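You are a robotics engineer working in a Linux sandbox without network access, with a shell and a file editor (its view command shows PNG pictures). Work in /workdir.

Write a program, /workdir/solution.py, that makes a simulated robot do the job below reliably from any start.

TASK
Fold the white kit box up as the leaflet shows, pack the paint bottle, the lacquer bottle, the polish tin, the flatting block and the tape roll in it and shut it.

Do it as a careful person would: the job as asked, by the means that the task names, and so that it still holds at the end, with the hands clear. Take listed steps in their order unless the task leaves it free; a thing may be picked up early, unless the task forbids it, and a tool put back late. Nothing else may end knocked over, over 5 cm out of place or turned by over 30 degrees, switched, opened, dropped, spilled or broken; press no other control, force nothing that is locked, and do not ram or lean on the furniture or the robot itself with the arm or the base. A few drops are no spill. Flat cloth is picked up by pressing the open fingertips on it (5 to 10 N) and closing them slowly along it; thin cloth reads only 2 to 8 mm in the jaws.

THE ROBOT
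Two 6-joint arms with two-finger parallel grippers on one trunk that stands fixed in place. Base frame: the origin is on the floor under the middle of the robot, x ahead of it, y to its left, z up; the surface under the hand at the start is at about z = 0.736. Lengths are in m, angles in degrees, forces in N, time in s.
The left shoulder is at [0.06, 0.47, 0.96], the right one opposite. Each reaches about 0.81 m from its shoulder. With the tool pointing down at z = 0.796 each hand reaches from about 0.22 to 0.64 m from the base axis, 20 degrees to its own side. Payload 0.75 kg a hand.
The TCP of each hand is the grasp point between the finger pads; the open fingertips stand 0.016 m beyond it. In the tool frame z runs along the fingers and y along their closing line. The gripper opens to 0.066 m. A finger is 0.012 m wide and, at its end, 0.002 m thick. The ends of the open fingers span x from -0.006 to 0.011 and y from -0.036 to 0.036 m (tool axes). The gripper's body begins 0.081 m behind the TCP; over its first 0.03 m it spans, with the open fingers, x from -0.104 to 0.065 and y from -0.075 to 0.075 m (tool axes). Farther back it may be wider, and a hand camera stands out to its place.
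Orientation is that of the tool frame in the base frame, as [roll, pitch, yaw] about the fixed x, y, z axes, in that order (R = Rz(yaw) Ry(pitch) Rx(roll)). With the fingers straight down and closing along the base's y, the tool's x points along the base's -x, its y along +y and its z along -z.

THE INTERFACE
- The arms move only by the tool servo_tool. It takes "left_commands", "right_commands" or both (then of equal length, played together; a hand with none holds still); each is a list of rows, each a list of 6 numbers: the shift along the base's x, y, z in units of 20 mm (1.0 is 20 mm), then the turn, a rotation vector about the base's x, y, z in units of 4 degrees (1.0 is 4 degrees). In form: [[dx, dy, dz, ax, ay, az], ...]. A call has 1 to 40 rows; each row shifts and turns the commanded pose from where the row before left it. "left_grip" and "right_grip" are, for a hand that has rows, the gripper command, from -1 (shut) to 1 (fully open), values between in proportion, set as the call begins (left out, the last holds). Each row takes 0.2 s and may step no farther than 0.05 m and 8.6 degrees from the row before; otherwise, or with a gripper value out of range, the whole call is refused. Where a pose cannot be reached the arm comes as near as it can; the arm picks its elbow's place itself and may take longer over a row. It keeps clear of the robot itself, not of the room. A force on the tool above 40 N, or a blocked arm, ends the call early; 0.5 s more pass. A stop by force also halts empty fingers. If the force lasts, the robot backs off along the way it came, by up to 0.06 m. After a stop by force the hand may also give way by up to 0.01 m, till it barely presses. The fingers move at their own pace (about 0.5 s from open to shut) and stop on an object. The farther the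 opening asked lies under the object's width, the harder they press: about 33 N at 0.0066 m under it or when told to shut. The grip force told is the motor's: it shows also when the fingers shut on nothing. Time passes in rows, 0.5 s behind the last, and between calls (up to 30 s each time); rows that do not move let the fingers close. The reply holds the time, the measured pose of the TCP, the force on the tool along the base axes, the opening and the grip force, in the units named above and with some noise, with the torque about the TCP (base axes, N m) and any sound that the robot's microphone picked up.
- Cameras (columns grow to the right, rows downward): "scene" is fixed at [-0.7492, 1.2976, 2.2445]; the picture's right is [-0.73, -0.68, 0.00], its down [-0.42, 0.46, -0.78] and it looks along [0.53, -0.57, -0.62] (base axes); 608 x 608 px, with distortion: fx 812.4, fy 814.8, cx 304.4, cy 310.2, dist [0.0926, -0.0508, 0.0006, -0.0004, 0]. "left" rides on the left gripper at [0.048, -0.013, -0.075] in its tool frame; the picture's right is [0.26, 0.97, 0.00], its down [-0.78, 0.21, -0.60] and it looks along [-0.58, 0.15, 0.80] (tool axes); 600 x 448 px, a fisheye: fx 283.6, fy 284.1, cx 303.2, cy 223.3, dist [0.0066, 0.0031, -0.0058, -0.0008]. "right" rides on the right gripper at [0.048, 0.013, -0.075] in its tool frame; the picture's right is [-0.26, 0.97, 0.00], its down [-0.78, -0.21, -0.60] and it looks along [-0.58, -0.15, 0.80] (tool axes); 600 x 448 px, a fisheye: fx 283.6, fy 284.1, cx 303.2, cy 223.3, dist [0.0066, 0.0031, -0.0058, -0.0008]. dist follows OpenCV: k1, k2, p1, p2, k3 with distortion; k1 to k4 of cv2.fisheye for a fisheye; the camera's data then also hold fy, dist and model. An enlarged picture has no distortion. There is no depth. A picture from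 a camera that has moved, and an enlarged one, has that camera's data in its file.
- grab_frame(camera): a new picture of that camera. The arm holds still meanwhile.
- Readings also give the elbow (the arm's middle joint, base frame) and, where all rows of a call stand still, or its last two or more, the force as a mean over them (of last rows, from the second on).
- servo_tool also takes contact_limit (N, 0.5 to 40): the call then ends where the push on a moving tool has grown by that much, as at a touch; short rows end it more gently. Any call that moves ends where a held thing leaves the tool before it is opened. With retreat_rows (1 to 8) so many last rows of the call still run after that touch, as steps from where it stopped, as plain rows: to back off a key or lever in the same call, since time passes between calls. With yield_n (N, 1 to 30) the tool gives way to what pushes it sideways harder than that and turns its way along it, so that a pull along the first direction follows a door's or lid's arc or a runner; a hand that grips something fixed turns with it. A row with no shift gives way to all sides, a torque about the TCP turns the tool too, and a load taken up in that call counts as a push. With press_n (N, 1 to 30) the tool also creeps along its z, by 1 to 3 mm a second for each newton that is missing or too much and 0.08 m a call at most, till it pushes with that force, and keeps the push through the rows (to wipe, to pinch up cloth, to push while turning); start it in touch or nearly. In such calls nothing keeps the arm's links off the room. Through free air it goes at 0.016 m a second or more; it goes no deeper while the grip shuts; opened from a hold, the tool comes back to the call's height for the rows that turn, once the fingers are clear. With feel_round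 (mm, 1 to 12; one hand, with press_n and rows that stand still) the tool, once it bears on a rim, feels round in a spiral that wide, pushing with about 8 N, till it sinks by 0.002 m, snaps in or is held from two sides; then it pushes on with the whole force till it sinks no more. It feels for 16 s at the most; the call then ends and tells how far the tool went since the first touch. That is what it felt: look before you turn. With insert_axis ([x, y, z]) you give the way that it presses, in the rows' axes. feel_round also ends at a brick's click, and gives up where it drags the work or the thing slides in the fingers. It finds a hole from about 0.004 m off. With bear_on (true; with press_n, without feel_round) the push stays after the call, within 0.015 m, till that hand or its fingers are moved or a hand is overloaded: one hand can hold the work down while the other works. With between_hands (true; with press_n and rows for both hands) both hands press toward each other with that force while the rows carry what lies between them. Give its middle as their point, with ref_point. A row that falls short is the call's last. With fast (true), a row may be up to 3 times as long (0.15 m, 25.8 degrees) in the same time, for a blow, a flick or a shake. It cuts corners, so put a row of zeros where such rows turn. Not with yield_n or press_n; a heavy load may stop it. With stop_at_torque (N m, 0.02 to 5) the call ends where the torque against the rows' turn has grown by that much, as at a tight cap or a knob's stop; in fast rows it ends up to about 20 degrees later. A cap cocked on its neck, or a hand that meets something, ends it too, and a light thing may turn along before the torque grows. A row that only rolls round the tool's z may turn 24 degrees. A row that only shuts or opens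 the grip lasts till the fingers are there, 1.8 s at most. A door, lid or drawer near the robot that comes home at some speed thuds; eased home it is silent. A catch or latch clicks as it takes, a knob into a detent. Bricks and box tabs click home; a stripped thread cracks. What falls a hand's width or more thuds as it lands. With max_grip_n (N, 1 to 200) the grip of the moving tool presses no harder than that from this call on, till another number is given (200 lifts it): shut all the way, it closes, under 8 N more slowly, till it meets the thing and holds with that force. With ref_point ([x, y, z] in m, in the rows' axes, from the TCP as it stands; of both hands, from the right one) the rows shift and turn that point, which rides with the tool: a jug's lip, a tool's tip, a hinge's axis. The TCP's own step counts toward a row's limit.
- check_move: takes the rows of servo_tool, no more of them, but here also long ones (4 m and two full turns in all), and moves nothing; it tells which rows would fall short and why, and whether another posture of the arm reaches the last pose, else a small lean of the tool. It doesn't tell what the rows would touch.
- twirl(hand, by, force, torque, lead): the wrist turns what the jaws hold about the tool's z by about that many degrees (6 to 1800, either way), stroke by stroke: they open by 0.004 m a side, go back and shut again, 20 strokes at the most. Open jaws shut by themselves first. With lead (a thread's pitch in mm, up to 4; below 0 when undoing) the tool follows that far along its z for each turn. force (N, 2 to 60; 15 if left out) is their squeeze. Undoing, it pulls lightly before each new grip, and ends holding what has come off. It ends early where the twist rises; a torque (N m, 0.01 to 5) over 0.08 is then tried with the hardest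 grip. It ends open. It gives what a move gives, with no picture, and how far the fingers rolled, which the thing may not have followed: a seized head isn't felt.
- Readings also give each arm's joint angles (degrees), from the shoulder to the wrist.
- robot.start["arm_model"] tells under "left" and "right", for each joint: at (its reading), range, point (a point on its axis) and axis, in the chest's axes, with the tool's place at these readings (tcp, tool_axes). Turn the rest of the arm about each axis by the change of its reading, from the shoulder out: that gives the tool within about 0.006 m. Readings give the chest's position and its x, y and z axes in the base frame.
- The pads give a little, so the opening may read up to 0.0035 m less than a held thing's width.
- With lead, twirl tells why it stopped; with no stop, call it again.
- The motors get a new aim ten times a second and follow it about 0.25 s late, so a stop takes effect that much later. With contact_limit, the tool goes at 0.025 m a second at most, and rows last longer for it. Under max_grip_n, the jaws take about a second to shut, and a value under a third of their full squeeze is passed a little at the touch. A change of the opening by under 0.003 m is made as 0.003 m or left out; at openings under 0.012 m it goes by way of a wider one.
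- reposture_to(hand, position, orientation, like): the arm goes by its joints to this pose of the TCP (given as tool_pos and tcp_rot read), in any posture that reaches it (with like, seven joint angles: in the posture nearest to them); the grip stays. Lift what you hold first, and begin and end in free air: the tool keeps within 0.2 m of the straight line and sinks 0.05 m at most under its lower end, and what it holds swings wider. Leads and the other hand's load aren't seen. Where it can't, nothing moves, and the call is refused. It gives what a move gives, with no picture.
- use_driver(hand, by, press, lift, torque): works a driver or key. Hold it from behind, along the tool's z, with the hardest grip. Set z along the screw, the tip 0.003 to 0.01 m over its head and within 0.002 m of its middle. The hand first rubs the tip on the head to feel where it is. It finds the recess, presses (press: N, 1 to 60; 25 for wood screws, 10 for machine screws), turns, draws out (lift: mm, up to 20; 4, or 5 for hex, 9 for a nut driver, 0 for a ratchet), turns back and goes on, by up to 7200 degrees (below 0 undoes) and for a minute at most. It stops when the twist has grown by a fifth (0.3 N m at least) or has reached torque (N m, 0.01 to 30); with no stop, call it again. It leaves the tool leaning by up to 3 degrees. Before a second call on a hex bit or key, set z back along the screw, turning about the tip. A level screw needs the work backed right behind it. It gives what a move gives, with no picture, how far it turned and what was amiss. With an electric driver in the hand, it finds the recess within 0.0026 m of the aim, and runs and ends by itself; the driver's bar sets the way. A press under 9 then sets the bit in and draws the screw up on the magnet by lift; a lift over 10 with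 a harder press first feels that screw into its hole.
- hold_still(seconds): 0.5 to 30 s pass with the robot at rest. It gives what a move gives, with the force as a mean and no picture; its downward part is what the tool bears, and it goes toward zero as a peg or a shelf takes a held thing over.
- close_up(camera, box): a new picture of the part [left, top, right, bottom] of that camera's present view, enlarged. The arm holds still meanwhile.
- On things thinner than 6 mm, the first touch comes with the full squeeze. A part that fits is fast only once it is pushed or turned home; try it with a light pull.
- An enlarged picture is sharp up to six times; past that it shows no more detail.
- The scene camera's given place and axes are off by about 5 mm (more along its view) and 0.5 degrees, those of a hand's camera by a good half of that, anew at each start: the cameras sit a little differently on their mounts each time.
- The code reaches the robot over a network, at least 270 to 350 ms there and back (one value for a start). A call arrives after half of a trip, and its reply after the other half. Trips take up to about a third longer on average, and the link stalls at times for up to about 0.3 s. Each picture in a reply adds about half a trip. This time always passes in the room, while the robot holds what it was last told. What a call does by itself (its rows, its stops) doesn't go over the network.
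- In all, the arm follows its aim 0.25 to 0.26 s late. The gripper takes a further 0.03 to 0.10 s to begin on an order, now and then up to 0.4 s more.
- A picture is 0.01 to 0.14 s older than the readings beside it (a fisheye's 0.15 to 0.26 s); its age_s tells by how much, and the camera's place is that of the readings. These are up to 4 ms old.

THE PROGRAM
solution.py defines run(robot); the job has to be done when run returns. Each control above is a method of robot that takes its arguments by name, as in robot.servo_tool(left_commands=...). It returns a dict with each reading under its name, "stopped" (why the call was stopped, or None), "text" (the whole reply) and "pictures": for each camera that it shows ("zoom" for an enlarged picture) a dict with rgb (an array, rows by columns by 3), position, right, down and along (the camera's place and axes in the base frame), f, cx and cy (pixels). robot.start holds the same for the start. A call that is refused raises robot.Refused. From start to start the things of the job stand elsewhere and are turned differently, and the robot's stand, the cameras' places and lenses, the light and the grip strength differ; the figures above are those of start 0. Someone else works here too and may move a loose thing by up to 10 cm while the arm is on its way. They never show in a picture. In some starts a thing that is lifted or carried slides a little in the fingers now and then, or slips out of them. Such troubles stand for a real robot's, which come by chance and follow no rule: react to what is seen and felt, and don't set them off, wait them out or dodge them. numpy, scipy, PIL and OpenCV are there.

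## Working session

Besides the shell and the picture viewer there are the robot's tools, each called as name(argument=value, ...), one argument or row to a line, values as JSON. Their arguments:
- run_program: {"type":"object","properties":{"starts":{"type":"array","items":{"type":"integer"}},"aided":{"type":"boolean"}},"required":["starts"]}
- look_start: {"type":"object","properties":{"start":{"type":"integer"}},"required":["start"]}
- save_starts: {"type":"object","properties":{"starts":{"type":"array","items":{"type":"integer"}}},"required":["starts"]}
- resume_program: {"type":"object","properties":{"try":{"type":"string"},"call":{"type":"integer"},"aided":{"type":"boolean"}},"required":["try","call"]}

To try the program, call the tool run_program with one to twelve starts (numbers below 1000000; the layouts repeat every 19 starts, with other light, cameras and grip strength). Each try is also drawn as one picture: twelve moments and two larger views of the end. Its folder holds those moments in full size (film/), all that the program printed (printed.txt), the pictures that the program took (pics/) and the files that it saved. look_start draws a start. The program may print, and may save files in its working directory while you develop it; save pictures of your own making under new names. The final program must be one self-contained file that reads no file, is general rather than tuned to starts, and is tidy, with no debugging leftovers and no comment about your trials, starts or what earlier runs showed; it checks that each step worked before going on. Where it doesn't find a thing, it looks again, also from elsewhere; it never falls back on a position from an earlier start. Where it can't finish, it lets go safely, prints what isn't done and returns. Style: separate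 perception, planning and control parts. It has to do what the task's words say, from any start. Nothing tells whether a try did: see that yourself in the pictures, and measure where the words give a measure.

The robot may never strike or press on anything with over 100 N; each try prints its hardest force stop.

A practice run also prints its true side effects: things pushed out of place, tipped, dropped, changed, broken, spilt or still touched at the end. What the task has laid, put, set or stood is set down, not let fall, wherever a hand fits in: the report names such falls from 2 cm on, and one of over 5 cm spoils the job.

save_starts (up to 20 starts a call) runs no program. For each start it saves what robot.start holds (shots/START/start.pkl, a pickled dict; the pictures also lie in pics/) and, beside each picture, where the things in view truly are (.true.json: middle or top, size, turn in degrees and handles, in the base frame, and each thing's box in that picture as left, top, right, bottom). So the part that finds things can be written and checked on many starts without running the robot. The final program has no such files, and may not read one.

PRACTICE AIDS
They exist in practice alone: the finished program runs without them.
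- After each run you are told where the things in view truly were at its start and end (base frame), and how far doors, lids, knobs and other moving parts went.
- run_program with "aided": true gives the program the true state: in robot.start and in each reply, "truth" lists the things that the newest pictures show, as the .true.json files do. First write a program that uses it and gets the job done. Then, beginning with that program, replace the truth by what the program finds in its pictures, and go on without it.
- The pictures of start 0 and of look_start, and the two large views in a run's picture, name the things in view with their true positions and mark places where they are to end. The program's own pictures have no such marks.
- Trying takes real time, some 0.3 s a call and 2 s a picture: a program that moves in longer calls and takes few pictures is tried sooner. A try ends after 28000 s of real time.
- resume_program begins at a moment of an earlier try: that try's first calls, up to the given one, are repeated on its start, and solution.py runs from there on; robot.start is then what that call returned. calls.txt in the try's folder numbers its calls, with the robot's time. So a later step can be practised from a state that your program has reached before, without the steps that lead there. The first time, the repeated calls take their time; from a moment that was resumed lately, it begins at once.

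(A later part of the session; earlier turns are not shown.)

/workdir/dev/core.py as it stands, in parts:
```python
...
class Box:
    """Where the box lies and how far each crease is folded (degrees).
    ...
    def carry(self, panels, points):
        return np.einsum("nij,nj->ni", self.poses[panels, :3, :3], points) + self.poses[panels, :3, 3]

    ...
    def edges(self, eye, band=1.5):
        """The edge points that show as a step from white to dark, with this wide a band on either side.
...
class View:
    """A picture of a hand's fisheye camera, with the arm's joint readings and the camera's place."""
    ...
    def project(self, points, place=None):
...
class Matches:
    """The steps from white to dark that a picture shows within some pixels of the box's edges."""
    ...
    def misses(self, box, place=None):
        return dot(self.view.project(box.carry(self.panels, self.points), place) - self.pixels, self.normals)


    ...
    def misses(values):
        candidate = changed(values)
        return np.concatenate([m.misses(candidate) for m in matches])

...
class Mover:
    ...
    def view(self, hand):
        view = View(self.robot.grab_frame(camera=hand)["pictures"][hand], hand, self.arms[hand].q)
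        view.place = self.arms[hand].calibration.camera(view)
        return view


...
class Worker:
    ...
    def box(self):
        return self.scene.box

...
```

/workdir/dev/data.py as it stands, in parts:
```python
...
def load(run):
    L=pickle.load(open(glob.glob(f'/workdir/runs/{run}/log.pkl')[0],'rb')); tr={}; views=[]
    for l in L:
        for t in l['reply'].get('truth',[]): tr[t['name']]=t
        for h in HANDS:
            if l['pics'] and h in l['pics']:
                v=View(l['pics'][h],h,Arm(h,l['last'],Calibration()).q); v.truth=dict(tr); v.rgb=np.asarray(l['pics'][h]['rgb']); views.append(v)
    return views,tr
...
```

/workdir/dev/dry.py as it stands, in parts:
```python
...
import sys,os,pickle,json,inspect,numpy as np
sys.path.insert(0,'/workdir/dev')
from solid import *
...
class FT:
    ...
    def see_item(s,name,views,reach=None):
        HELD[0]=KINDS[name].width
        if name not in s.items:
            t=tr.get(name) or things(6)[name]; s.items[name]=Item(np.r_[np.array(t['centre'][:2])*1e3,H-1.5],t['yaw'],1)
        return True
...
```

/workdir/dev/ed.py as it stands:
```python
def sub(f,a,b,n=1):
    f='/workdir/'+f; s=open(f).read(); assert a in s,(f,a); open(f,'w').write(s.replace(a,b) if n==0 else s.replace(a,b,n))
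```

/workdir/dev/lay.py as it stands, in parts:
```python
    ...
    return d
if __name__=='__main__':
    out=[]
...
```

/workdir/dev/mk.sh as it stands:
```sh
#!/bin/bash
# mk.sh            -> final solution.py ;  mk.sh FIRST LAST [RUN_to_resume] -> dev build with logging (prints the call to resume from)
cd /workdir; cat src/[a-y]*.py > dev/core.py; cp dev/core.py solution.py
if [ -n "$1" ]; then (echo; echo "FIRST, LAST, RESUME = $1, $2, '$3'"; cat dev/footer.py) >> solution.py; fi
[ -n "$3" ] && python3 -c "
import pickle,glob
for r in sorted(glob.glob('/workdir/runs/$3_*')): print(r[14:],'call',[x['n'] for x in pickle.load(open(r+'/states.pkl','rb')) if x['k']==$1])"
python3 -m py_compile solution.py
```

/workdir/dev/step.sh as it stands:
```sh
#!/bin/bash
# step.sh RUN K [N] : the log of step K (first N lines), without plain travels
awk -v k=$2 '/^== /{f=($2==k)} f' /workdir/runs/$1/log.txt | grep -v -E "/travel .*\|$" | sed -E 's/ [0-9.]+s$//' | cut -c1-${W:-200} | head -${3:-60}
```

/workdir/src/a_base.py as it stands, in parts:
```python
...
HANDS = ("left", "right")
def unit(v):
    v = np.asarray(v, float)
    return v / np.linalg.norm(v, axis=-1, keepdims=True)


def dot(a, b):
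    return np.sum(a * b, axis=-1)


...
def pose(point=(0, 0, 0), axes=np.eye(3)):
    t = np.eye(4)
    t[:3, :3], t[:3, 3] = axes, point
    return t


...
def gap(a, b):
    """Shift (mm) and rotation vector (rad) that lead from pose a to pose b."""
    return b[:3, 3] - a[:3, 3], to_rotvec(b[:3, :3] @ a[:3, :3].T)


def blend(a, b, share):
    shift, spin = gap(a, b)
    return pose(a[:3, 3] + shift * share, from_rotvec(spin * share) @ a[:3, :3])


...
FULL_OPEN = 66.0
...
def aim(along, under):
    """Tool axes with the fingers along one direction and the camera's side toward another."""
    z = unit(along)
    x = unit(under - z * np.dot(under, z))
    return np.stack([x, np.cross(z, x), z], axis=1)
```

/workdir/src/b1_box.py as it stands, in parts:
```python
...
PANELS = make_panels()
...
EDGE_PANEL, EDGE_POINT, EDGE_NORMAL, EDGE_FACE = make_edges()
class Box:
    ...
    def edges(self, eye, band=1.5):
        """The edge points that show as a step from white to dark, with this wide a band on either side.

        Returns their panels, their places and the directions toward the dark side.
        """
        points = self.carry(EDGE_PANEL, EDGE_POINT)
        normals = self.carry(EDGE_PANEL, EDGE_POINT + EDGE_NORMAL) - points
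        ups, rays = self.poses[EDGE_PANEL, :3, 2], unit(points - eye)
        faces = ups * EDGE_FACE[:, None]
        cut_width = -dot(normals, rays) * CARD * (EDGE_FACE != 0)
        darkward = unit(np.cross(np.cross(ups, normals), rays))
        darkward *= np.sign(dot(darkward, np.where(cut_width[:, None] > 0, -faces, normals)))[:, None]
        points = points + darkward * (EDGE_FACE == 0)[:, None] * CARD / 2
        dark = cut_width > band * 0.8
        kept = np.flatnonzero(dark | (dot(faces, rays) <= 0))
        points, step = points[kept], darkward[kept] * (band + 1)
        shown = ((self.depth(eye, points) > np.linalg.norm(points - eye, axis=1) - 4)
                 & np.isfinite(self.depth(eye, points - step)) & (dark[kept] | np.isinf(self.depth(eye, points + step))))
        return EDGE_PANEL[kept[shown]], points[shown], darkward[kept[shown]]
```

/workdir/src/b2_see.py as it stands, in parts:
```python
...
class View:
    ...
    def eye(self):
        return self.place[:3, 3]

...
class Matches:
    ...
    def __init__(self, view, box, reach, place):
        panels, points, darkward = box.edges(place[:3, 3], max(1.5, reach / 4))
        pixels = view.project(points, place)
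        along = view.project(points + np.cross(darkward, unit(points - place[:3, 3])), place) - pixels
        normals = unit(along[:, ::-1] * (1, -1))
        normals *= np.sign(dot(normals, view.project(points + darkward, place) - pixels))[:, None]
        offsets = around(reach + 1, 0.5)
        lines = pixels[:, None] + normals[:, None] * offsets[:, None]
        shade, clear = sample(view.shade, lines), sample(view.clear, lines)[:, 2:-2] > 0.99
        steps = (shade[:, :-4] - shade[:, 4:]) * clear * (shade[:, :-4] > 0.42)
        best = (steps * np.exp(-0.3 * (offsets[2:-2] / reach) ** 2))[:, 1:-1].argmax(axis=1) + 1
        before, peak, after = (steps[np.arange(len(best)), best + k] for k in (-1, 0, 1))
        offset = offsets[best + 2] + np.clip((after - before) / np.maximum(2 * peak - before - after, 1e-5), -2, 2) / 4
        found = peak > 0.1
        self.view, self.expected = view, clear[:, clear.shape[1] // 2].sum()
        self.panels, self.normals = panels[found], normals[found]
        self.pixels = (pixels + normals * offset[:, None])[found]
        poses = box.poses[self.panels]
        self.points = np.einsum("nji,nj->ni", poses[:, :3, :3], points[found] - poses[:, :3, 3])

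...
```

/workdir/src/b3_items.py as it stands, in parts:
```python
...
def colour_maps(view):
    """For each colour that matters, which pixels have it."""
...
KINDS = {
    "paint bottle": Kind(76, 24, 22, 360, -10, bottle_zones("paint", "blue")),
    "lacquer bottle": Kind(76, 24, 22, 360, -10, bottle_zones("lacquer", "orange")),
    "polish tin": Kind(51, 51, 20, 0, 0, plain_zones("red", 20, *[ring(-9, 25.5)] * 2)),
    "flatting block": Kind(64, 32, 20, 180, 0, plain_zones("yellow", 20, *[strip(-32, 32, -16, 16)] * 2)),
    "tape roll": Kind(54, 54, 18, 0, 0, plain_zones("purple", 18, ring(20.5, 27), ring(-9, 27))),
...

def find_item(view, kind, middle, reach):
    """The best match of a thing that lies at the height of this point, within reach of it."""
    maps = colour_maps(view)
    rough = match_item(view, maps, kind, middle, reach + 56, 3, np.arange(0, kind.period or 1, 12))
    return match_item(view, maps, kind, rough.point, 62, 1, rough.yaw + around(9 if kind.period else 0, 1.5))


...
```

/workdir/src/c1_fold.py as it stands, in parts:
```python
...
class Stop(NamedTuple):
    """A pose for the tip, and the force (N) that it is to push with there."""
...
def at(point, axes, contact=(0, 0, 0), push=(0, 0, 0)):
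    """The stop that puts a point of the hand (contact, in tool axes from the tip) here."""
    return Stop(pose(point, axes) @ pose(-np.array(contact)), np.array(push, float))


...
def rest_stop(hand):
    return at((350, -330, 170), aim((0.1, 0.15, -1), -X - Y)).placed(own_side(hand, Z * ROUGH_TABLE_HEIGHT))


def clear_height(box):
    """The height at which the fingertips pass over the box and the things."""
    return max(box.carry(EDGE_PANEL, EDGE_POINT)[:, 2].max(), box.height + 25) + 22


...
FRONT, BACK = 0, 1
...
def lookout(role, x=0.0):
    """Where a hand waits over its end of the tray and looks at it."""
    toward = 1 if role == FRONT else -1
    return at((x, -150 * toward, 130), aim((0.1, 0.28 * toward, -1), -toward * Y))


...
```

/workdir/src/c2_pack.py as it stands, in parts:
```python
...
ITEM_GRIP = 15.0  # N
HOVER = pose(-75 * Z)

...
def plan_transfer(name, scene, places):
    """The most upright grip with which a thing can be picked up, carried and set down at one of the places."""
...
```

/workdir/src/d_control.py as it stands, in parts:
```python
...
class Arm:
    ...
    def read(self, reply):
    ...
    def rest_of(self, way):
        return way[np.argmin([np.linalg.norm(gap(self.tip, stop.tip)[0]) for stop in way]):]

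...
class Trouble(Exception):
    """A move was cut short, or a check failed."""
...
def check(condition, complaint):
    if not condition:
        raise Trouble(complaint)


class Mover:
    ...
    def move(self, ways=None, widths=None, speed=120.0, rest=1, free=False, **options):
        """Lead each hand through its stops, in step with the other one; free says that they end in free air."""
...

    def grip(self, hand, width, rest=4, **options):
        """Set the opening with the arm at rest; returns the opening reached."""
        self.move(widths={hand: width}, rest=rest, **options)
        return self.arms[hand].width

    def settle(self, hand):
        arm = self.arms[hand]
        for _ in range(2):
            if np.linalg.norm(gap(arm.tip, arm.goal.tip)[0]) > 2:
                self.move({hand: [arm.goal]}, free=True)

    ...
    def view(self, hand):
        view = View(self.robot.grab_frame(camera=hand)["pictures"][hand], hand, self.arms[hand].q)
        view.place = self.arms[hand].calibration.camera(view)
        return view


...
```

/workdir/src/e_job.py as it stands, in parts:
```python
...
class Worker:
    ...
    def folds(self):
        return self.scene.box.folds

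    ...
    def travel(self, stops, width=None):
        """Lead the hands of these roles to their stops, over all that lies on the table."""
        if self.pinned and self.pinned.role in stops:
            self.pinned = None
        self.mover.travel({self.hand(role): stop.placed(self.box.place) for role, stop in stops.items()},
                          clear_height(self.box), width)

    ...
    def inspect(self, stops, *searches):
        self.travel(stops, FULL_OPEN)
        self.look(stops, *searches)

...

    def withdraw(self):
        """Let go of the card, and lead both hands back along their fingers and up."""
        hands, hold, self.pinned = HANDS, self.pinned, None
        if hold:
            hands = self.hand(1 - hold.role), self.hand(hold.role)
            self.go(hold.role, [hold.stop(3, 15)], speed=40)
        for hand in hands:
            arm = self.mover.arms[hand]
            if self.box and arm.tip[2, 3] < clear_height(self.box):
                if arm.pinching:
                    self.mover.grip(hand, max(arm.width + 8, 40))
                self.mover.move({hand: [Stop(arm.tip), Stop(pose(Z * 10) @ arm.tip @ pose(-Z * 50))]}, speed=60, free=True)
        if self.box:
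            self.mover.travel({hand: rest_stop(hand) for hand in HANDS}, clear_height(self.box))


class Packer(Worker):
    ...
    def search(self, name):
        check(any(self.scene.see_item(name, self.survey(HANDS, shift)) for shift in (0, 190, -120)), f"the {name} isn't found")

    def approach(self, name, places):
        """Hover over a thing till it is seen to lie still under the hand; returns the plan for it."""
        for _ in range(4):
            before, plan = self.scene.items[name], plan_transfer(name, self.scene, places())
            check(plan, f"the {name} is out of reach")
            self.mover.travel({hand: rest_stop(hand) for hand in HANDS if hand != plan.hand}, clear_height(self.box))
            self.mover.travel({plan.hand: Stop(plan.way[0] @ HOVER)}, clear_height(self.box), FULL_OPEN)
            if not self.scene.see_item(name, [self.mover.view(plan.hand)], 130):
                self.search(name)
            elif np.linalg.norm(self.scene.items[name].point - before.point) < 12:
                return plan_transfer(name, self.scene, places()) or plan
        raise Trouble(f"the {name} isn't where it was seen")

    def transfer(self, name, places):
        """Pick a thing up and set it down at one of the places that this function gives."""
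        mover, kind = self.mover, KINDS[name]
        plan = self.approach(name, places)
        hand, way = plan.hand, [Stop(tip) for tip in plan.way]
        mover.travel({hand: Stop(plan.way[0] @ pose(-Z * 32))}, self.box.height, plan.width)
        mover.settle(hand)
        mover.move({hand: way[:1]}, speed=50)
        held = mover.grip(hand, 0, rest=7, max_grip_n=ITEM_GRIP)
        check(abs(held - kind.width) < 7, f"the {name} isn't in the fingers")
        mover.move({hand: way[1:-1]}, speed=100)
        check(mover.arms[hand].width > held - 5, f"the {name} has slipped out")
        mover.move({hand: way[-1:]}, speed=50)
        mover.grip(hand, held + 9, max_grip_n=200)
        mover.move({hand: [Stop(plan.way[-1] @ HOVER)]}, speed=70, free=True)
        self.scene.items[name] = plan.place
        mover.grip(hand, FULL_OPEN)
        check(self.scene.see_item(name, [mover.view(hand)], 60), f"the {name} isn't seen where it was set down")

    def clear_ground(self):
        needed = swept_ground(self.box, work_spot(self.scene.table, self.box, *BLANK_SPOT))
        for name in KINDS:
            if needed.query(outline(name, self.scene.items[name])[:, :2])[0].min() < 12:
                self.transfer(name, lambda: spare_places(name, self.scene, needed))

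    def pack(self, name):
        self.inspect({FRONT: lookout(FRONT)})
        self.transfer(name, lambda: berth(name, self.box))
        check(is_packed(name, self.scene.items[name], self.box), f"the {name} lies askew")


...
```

View /tmp/m.png

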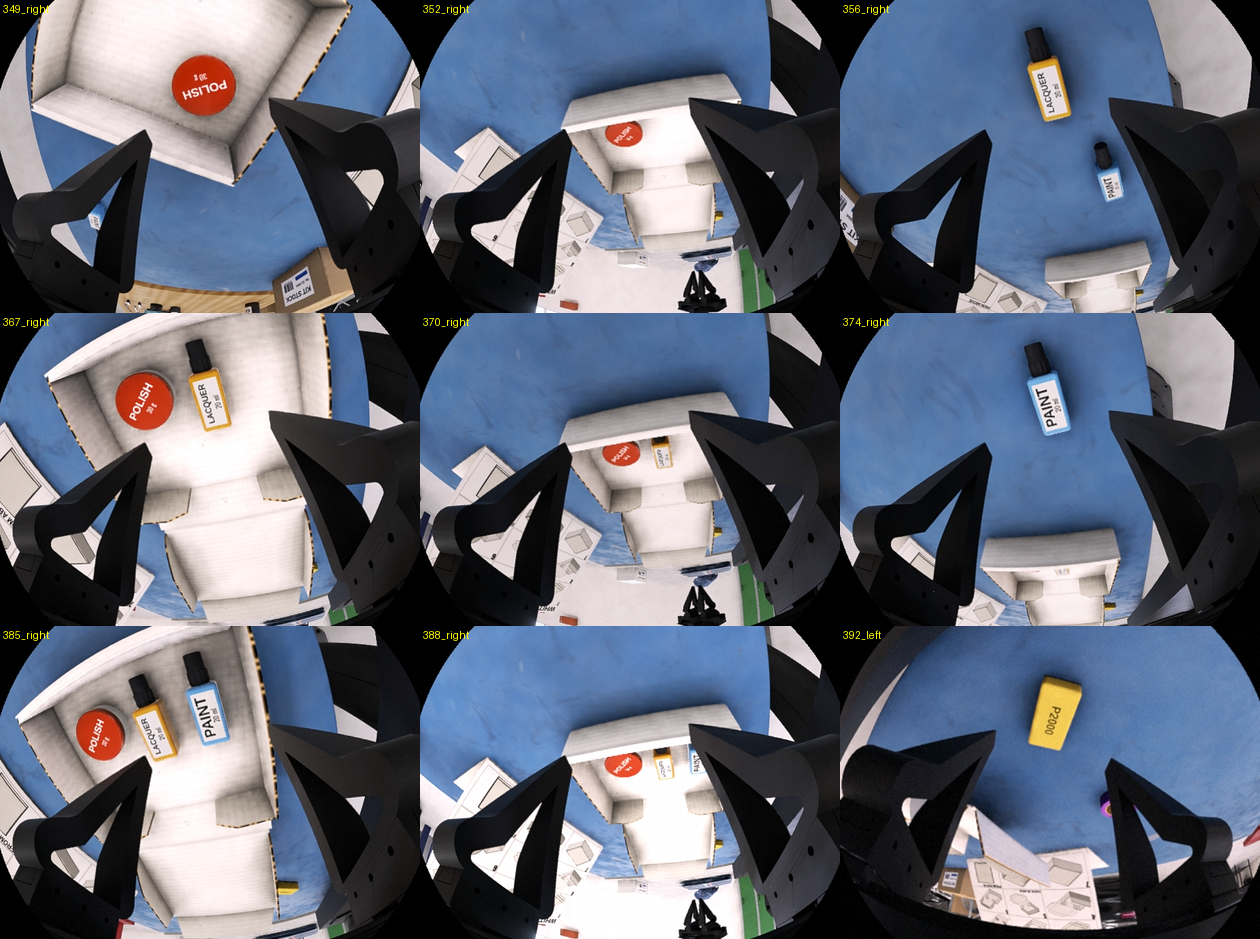

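```bash
cd /workdir && cat > dev/lk.py <<'E'
"""lk.py RUN N[,N..] : overlay of matched (green) / missed (red) edges for the looks with these picture numbers -> /tmp/m.png"""
import sys,glob,pickle
sys.path.insert(0,'/workdir/dev')
from core import *
def load_looks(run):
    L=pickle.load(open(f'/workdir/runs/{run}/looks.pkl','rb')); log=pickle.load(open(f'/workdir/runs/{run}/log.pkl','rb'))
    log=[l for l in log if l['call']!='x']
    ns=[i for i,l in enumerate(log) if l['call']=='grab_frame']; files=sorted(glob.glob(f'/workdir/runs/{run}/pics/*.png'),key=lambda f:int(f.split('/')[-1].split('_')[0]))[-len(ns):]
    return L,dict(zip(ns,files))
def mkview(d,files):
    rgb=cv2.imread(files[d['n']])[...,::-1]; v=View(d['picture']|{'rgb':rgb},d['hand'],d['q']); v.place=d['place']; v.rgb=rgb; v.n=d['n']; return v
def overlay(v,box,s=1.5):
    im=cv2.resize(np.ascontiguousarray(v.rgb[...,::-1]),None,fx=s,fy=s)
    _,p,_=box.edges(v.eye)
    for x in v.project(p): cv2.circle(im,tuple(int(a*s+.5*s) for a in x),1,(0,0,255),-1)
    m=Matches(v,box,3,v.place)
    for x,e in zip(v.project(box.carry(m.panels,m.points)),m.misses(box)): cv2.circle(im,tuple(int(a*s+.5*s) for a in x),1,(0,255,0) if abs(e)<2 else (0,200,255),-1)
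    return im
if __name__=='__main__':
    L,files=load_looks(sys.argv[1]); out=[]
    for l in L:
        for d in l['views']:
            if d['n'] in map(int,sys.argv[2].split(',')) and l['kind']=='box': out.append(overlay(mkview(d,files),Box(*l['after'])))
    if len(out)>1: out+=[out[0]*0]*(len(out)%2)
    cv2.imwrite('/tmp/m.png',np.vstack([np.hstack(out[i:i+2]) for i in range(0,len(out),2)]))
E
python3 dev/lk.py 064_start6 20
```

```text
(no output)
```

View /tmp/m.png

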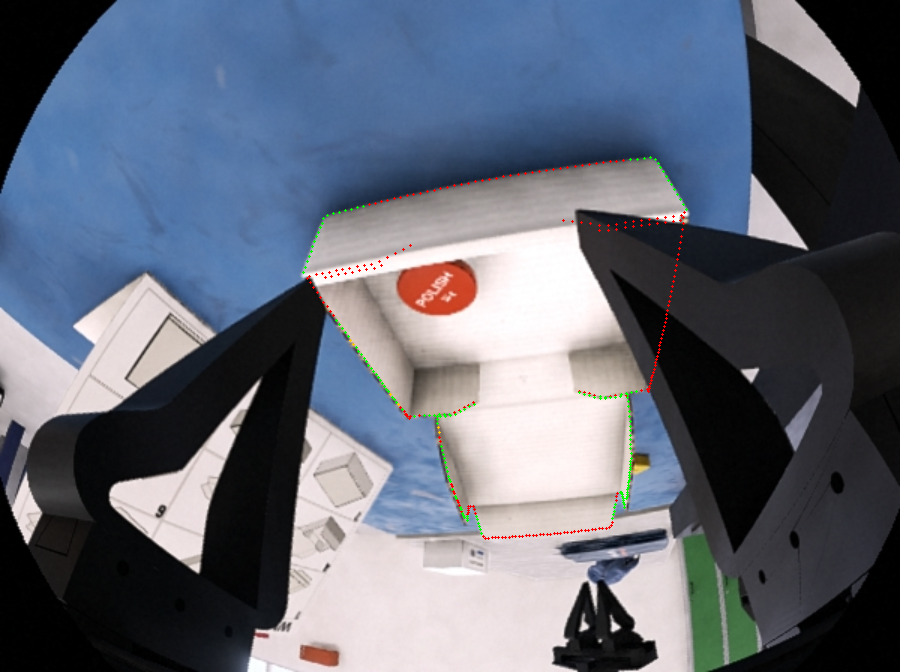

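```bash
cd /workdir && PYTHONPATH=dev python3 - <<'E'
from ed import sub
sub('src/b1_box.py','''        kept = np.flatnonzero(dark | (dot(faces, rays) <= 0))
''','''        wrapped = np.array([name.startswith("front ear") for name in PANELS]) & (self.folds["rim"] > 70)
        kept = np.flatnonzero((dark | (dot(faces, rays) <= 0)) & ~wrapped[EDGE_PANEL])
''')
sub('src/b2_see.py','''        self.view, self.expected = view, clear[:, clear.shape[1] // 2].sum()
''','''        over_table = unit(points - place[:3, 3])[:, 2] < -0.4
        self.view, self.expected = view, (clear[:, clear.shape[1] // 2] & (over_table | found)).sum()
''')
sub('src/c1_fold.py','HOVER = pose(-75 * Z)','HOVER, CLOSE = pose(-75 * Z), pose(-32 * Z)') if False else None
sub('src/c2_pack.py','HOVER = pose(-75 * Z)','''HOVER, CLOSE = pose(-75 * Z), pose(-32 * Z)  # from a grip to where the hand looks at the thing
TRAY_LOOKOUT = at((0, -55, 170), aim((0.1, 0.2, -1), -Y))''')
s=open('src/e_job.py').read()
a=s.index('    def approach('); b=s.index('    def clear_ground(')
s=s[:a]+'''    def approach(self, name, places):
        """Come down over a thing for as long as it is seen to stay put; returns the plan for it."""
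        mover, close = self.mover, False
        for _ in range(9):
            before, plan = self.scene.items[name], plan_transfer(name, self.scene, places())
            check(plan, f"the {name} is out of reach")
            if close and is_near(mover.arms[plan.hand].goal.tip, plan.way[0] @ HOVER):
                mover.travel({plan.hand: Stop(plan.way[0] @ CLOSE)}, self.box.height, plan.width)
            else:
                close = False
                mover.travel({hand: Stop(plan.way[0] @ HOVER) if hand == plan.hand else rest_stop(hand) for hand in HANDS},
                             clear_height(self.box), FULL_OPEN)
            seen = self.scene.see_item(name, [mover.view(plan.hand)], 130)
            moved = np.linalg.norm(self.scene.items[name].point - before.point)
            if close and seen and moved < 4:
                return plan
            if not close and not seen:
                self.search(name)
            close = seen and not close
        raise Trouble(f"the {name} isn't where it was seen")

    def transfer(self, name, places):
        """Pick a thing up and set it down at one of the places that this function gives."""
        mover, kind = self.mover, KINDS[name]
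        plan = self.approach(name, places)
        hand, way = plan.hand, [Stop(tip) for tip in plan.way]
        mover.settle(hand)
        mover.move({hand: way[:1]}, speed=50)
        held = mover.grip(hand, 0, rest=7, force=ITEM_GRIP)
        check(abs(held - kind.width) < 7, f"the {name} isn't in the fingers")
        self.carry(hand, way)
        mover.grip(hand, held + 9)
        mover.move({hand: [Stop(plan.way[-1] @ HOVER)]}, speed=70, free=True)
        self.scene.items[name] = plan.place
        mover.grip(hand, FULL_OPEN)
        check(self.scene.see_item(name, [mover.view(hand)], 60), f"the {name} isn't seen where it was set down")

    def carry(self, hand, way):
        """Carry a thing along its way; if that is barred, set it down where it came from."""
        arm = self.mover.arms[hand]
        held = arm.width
        try:
            self.mover.move({hand: way[1:-1]}, speed=100)
        except Trouble as trouble:
            if not isinstance(trouble, Slip):
                self.mover.move({hand: arm.rest_of(way[::-1])}, speed=60)
            raise
        self.mover.move({hand: way[-1:]}, speed=50)
        check(arm.width > held - 5, "it has slipped out of the fingers")

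'''+s[b:]
open('src/e_job.py','w').write(s)
sub('src/e_job.py','''        self.inspect({FRONT: lookout(FRONT)})
        self.transfer(name''','''        self.mover.travel({self.hand(BACK): rest_stop(self.hand(BACK))}, clear_height(self.box))
        self.inspect({FRONT: TRAY_LOOKOUT})
        self.transfer(name''')
sub('src/d_control.py','''    def grip(self, hand, width, rest=4, **options):
        """Set the opening with the arm at rest; returns the opening reached."""
        self.move(widths={hand: width}, rest=rest, **options)''','''    def grip(self, hand, width, rest=4, force=200.0):
        """Set the opening with the arm at rest; returns the opening reached."""
        self.move(widths={hand: width}, rest=rest, max_grip_n=force)''')
sub('src/a_base.py','''def blend(''','''def is_near(a, b, length=15.0, degrees=25.0):
    shift, spin = gap(a, b)
    return np.linalg.norm(shift) < length and np.linalg.norm(spin) < np.radians(degrees)


def blend(''')
sub('src/b3_items.py','''def find_item(view, kind, middle, reach):
    """The best match of a thing that lies at the height of this point, within reach of it."""
    maps = colour_maps(view)
''','''def find_item(view, kind, middle, reach):
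    """The best match of a thing that lies at the height of this point, within reach of it."""
    maps = colour_maps(view)
    if view.eye[2] - middle[2] < 150:  # the fingers hide the ground beside it
        maps["ground"] = np.maximum(maps["ground"], 1 - view.clear)
''')
E
dev/mk.sh 18 20 064; python3 dev/dry.py 6,8 15 20
```

```text
064_start6 call [336]
START 6
  !! pack:1473/transfer:1441 {'l q5': 11}
  !! pack:1473/transfer:1444/carry:1456 {'l q5': 17}
  !! shut:1658 {'l rail/lid': 1}
START 8
  !! pack:1473/transfer:1444/carry:1456 {'r -xmax': -659, 'r cam/wing+': 7}
  !! pack:1473/transfer:1444/carry:1456 {'r -xmax': -644}
  !! pack:1473/transfer:1438/approach:1424/travel:1292 {'l -xmax': -651}
  !! pack:1473/transfer:1438/approach:1421/travel:1292 {'l -xmax': -651}
  !! pack:1473/transfer:1441 {'l -xmax': -651}
  !! pack:1473/transfer:1444/carry:1456 {'l -xmax': -651}
  !! shut:1658 {'r rail/lid': 1}
```

```bash
cd /workdir && PYTHONPATH=dev python3 - <<'E'
from ed import sub
sub('src/e_job.py','''                mover.travel({hand: Stop(plan.way[0] @ HOVER) if hand == plan.hand else rest_stop(hand) for hand in HANDS},
                             clear_height(self.box), FULL_OPEN)
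''','''                self.rest(set(HANDS) - {plan.hand})
                mover.travel({plan.hand: Stop(plan.way[0] @ HOVER)}, clear_height(self.box), FULL_OPEN)
''')
sub('src/e_job.py','''        self.mover.travel({self.hand(BACK): rest_stop(self.hand(BACK))}, clear_height(self.box))
''','''        self.rest([self.hand(BACK)])
''')
sub('src/e_job.py','''        if self.box:
            self.mover.travel({hand: rest_stop(hand) for hand in HANDS}, clear_height(self.box))
''','''        if self.box:
            self.rest(HANDS)
''')
sub('src/e_job.py','''    def withdraw(self):''','''    def rest(self, hands):
        away = [hand for hand in hands if not is_near(self.mover.arms[hand].goal.tip, rest_stop(hand).tip)]
        if away:
            self.mover.travel({hand: rest_stop(hand) for hand in away}, clear_height(self.box))

    def withdraw(self):''')
E
dev/mk.sh 18 20 064
```

```text
064_start6 call [336]
```

resume_program(
  try="064_start6",
  call=336,
  aided=true,
)

```text
start 6: the program ran to its end; ended at 976 s after 64 calls; force stops 0; side effects: none; picture: runs/065_start6/film.png
truly, at the start (base frame, m): white kit box middle [0.39, -0.05, 0.742], turned 0.0 degrees; paint bottle middle [0.35, -0.336, 0.751], turned -85.0 degrees; white kit box inside top [0.39, -0.049, 0.743], turned 0.0 degrees; lacquer bottle middle [0.384, -0.455, 0.751], turned -91.0 degrees; polish tin middle [0.49, -0.34, 0.75], turned 131.0 degrees; flatting block middle [0.283, 0.336, 0.75], turned -37.0 degrees; tape roll middle [0.444, 0.369, 0.749], turned 100.0 degrees; white kit box back wall middle [0.39, 0.062, 0.742], turned to -0.0 degrees (shut 90.0, open 0.0); white kit box left back ear middle [0.268, 0.062, 0.742], turned to 0.0 degrees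 (shut 90.0, open 0.0); white kit box lid middle [0.39, 0.169, 0.742], turned to 0.0 degrees (shut 90.0, open 0.0); white kit box left lid wing middle [0.279, 0.172, 0.742], turned to 0.0 degrees (shut 90.0, open 0.0); white kit box left side middle [0.268, -0.05, 0.742], turned to 0.0 degrees (shut 90.0, open 0.0); white kit box right back ear middle [0.512, 0.061, 0.742], turned to 0.0 degrees (shut 90.0, open 0.0); white kit box right lid wing middle [0.502, 0.172, 0.742], turned to 0.0 degrees (shut 90.0, open 0.0); white kit box left front ear middle [0.268, -0.163, 0.742], turned to -0.0 degrees (shut 90.0, open 0.0); white kit box right side middle [0.512, -0.05, 0.742], turned to 0.0 degrees (shut 90.0, open 0.0)
truly, at the end (base frame, m): white kit box middle [0.39, -0.038, 0.742], turned -1.0 degrees; paint bottle middle [0.331, -0.065, 0.754], turned -91.0 degrees; white kit box inside top [0.39, -0.036, 0.743], turned -1.0 degrees; lacquer bottle middle [0.378, -0.063, 0.754], turned -91.0 degrees; polish tin middle [0.432, -0.068, 0.753], turned -140.0 degrees; flatting block middle [0.432, 0.005, 0.753], turned 88.0 degrees; tape roll middle [0.355, 0.006, 0.752], turned -172.0 degrees; white kit box lid middle [0.393, 0.071, 0.861], turned to 50.0 degrees (shut 90.0, open 0.0); white kit box lid flap middle [0.392, 0.042, 0.954], turned to 44.0 degrees (shut 90.0, open 0.0); white kit box left lid wing middle [0.301, 0.053, 0.861], turned to 92.8 degrees (shut 90.0, open 0.0); white kit box right lid wing middle [0.482, 0.049, 0.861], turned to 96.5 degrees (shut 90.0, open 0.0); white kit box wall top middle [0.388, -0.122, 0.794], turned to 77.4 degrees (shut 90.0, open 0.0); white kit box back wall middle [0.393, 0.066, 0.761], turned to 48.3 degrees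 (shut 90.0, open 0.0); white kit box front wall middle [0.388, -0.125, 0.768], turned to 89.6 degrees (shut 90.0, open 0.0); white kit box inner wall middle [0.388, -0.118, 0.769], turned to 101.6 degrees (shut 90.0, open 0.0); white kit box left back ear middle [0.324, 0.048, 0.768], turned to 87.7 degrees (shut 90.0, open 0.0)
truly, parts that move: white kit box back wall turns from 90 (shut) to 0 (open) degrees: -0 at the start, -0 to 90.5 on the way, 48.3 at the end; white kit box left back ear turns from 90 (shut) to 0 (open) degrees: 0 at the start, 0 to 90.1 on the way, 87.7 at the end; white kit box lid turns from 90 (shut) to 0 (open) degrees: 0 at the start, -2.2 to 86.9 on the way, 50 at the end; white kit box left lid wing turns from 90 (shut) to 0 (open) degrees: 0 at the start, 0 to 93 on the way, 92.8 at the end; white kit box left side turns from 90 (shut) to 0 (open) degrees: 0 at the start, 0 to 88.8 on the way, 88.6 at the end; white kit box right back ear turns from 90 (shut) to 0 (open) degrees: 0 at the start, 0 to 90.2 on the way, 89.7 at the end; white kit box right lid wing turns from 90 (shut) to 0 (open) degrees: 0 at the start, 0 to 96.8 on the way, 96.5 at the end; white kit box left front ear turns from 90 (shut) to 0 (open) degrees: -0 at the start, -0 to 90.7 on the way, 89.6 at the end
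shut the lid the flap isn't in
FAILED 20 shut the lid
```

```bash
cd /workdir && for k in 18 19; do dev/step.sh 065_start6 $k 70 | cut -c1-150 | grep -E "ITEM|LOOK|==|\| [a-z]"; done;  dev/step.sh 065_start6 20 70 | sed -E 's/ (paint|lacquer|polish|flatting|tape)=\[[^]]*\]//g'; cat exp/e21.py; cat runs/054_start6/log.txt | sed -E 's/(lbe|rbe|lfe|rfe|ls|rs|iw|wt)=[0-9.]+ //g' | cut -c1-150 | tail -22
```

```text
== 18 pack the flatting block call 336 t=821
337 inspect/travel r[-58 -16 133] e[1 1 -1] F[-1 0 -7] w66 | front=90 rim=78 inner=102 back=21 flap=53 fe+=90 s-=89 fe-=90 be-=88 box=[391 -42 -2 0] p
338 inspect/travel r[0 -55 171] e[0 0 1] F[11 13 0] w66 | s+=89 w-=93
LOOK [3] ok fit [82] [393.9 -35.3 -1.6] d[2.9 6.7 0.4]
340 rest/travel r[-34 -296 167] e[2 0 2] F[11 5 0] w66 | lid=-2 w+=97
ITEM flatting block 6 ok [282.6 337.5 741.7] 142 0.91 d [-0.4 1.5] 0
343 approach/travel l[-130 375 34] e[-1 1 -3] F[2 1 6] w42 | flatting=[264 400 750 -37 0]
ITEM flatting block 8 ok [265.6 398.5 741.7] 142 0.70 d [1.6 -1.5] 0
ITEM flatting block 11 ok [264.6 399.5 741.7] 142 0.93 d [0.6 -0.5] 0
ITEM flatting block 13 ok [265.6 399.5 741.7] 142 0.91 d [1.6 -0.5] 0
355 transfer/carry l[42 34 65] e[0 1 -6] F[20 -22 -2] w31 | be+=88 flatting=[434 2 812 88 1]
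356 transfer/carry l[40 33 7] e[-2 0 -1] F[0 -2 3] w31 | flatting=[433 1 754 88 1]
ITEM flatting block 24 ok [435.9 -0.5 744.7] 88 0.57 d [2.9 -1.5] 0
== 19 pack the tape roll call 360 t=872
LOOK [28] ok fit [81] [392.2 -41.6 -1.8] d[1.2 0.4 0.2]
ITEM tape roll 31 ok [446.7 368.3 741.7] 0 0.71 d [2.7 -0.7] 0
ITEM tape roll 33 ok [446.7 369.3 741.7] 0 0.71 d [2.7 0.3] 0
374 transfer/carry l[-34 42 71] e[1 0 -2] F[10 -16 -4] w53 | tape=[357 2 815 -172 1]
375 transfer/carry l[-35 42 10] e[0 0 1] F[2 -2 4] w53 | tape=[357 2 754 -172 0]
376 transfer/grip l[-35 42 8] e[0 0 0] F[2 -3 4] w62 | tape=[357 2 752 -172 0]
ITEM tape roll 43 ok [358.5 1.5 744.7] 0 0.56 d [2.5 -0.5] 0
== 20 shut the lid call 379 t=922
LOOK [46, 47] ok fit [88] [392.4 -41.6 -1.7] d[1.4 0.4 0.3] back=22(22) flap=53(53) lid=-2(-2)
386 shut r[-1 -93 33] e[-1 0 -1] F[-7 -6 5] w60 |
388 shut l[-1 115 81] e[-1 1 -2] F[-9 8 5] w5 | back=70 lid=7
389 shut l[0 102 62] e[0 2 -2] F[-8 8 6] w50 | back=89 be-=90
390 shut l[4 77 51] e[4 4 0] F[-2 9 -1] w50 | back=90 lid=60 be+=90 box=[392 -45 -2 0] tape
391 shut r[0 -149 120] e[-1 0 -1] F[-1 0 -9] w32 | box=[390 -48 -1 0] tape=[356 -3 752 -172
LOOK [56] ok fit [54 54 56] [392.4 -47.9 -1.4] d[2.4 0.1 -0.4] lid=52(59)
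393 shut r[0 -79 165] e[0 -1 -2] F[-11 -7 -1] w32 |
394 shut r[1 -73 60] e[1 0 0] F[-7 -7 3] w32 | back=89 lid=87 flap=43 box=[390 -38 -1 0] tap
397 inspect/travel r[1 -72 80] e[0 0 0] F[-1 1 -8] w32 | lid=80
398 inspect/travel l[0 150 130] e[0 0 0] F[-2 2 -2] w66 r[0 -150 130] e[0 0 0] F[11 8 -3] w66 | back=48 lid=50 be-=88
LOOK [63, 64] ok fit [76] [392.2 -37.8 -1.5] d[2.2 0.2 -0.5] back=49(48) lid=49(50)
PRINT shut the lid the flap isn't in
PRINT FAILED 20 shut the lid
RESUME=(49,228)
def main(e):
    A=e.m.arms; W=e.W; e.setbox()
    e.folds.update({'side+':90,'side-':90,'lid':60})
    def on(name,b,l,p,f=100): return apply(panel_poses(np.eye(4),{'back':b,'lid':l,'flap':f})[name],p)
    S=lambda v,z: W([0,v,z],aim([0.1,1.2,-1],-Y),(-5,0,0))
    K=lambda l,t,n=0,a=144: W(on('lid',90.3,l,[0,137.4+a,-1.5-n]),turn(X,t+l-90)@aim([0.05,0,-1],-X),(0,16,0))
    e.go('out',{R:[S(-135,40),S(-145,125),K(61,66,10,195)]},{R:32}); e.setbox()
    for l,t,n,a in ((61,66,6,165),(61,66,3,140),(68,66,0,140),(73,66,0,140),(78,62,0,140)): e.go('k%d'%l,{R:K(l,t,n,a),L:A[L].goal},speed=50); e.setbox()
    e.zoom([0,0,30],150)
    for l,t in ((81,40),(85,20),(92,15)): e.go('k%d'%l,{R:K(l,t)},speed=50)
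    e.go('top',{R:(K(92,15),-Z*5)},speed=50); e.zoom([0,0,30],150)
    e.go('off',{L:pose([0,30,100])@A[L].goal},speed=40); e.d.hold_still(seconds=8); e.zoom([0,0,30],150)
    e.go('off',{R:K(92,15,100)},speed=40); e.d.hold_still(seconds=20); e.go('off',{R:S(-220,160)}); e.zoom([0,0,30],150)
229 out r [ 2 -93 145] e[ 2 -1 0] F[-11 -7 0] w32 | bw=90.5 fw=89.5 llw=100.3 lid=60.2 lf=45.9 rlw=97.8 box [403, -33, 742] 0 0
230 k61 l [ 2 77 51] e[3 2 1] F[ 0 2 -1] w50 r [ 1 -70 128] e[ 1 -2 1] F[-9 -9 3] w32 | bw=90.5 fw=89.5 llw=100.3 lid=60.4 lf=60.5 rlw=97.8 box [403, 
231 k61 l [ 2 77 51] e[3 2 1] F[ 0 3 -2] w50 r [ 2 -50 112] e[ 2 -3 0] F[ -8 -10 5] w32 | bw=90.0 fw=89.5 llw=100.3 lid=61.4 lf=110.5 rlw=97.8 box [40
232 k68 l [ 0 75 51] e[1 0 1] F[-1 2 -2] w50 r [ 0 -54 94] e[0 1 1] F[0 2 4] w32 | bw=90.4 fw=89.5 llw=100.3 lid=68.1 lf=107.2 rlw=97.8 box [401, -28,
233 k73 l [ 2 71 51] e[1 0 0] F[-2 3 -1] w50 r [ 2 -60 81] e[ 2 -2 1] F[3 0 6] w32 | bw=89.6 fw=89.5 llw=100.3 lid=74.3 lf=103.8 rlw=97.8 box [401, -2
234 k78 l [ 2 68 51] e[1 0 0] F[ 0 3 -3] w50 r [ 2 -64 68] e[ 2 -3 0] F[2 0 6] w32 | bw=89.3 fw=89.5 llw=100.3 lid=79.6 lf=104.1 rlw=97.8 box [401, -2
236 k81 r [ 1 -69 69] e[1 1 3] F[-2 0 -7] w32 | bw=87.6 fw=89.5 llw=100.3 lid=82.7 lf=92.9 rlw=97.8 box [400, -27, 742] -1 0
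237 k85 r [ 2 -72 62] e[2 1 2] F[-10 -10 3] w32 | bw=87.2 fw=89.5 llw=99.9 lid=87.5 lf=90.7 rlw=97.5 box [401, -27, 742] -1 0
238 k92 r [ 3 -69 59] e[ 3 4 17] F[-2 -2 29] w32 | bw=88.0 fw=90.6 llw=99.8 lid=88.2 lf=91.2 rlw=97.5 box [401, -25, 742] 0 0
239 top r [ 4 -69 59] e[ 4 4 17] F[ 1 1 31] w31 | bw=88.0 fw=90.6 llw=99.8 lid=88.2 lf=91.2 rlw=97.5 box [401, -25, 742] 0 0
241 off l [ 2 96 152] e[ 1 -1 1] F[ 4 -4 -5] w50 | bw=87.3 fw=90.6 llw=99.8 lid=88.9 lf=90.4 rlw=97.5 box [402, -25, 742] 0 0
244 off r [ 1 -76 143] e[1 1 1] F[ 0 1 -7] w32 | bw=87.3 fw=89.5 llw=99.8 lid=88.8 lf=90.0 rlw=97.5 box [402, -29, 742] -2 0
246 off r [ 1 -223 155] e[ 1 0 -1] F[-12 0 2] w32 | bw=87.3 fw=89.5 llw=99.8 lid=88.8 lf=90.0 rlw=97.5 box [402, -29, 742] -2 0
```

```bash
cd /workdir; sed -i 's/def overlay(v,box,s=1.5)/def overlay(v,box,s=1.15)/' dev/lk.py; python3 dev/lk.py 065_start6 3,56,46,47
```

```text
(no output)
```

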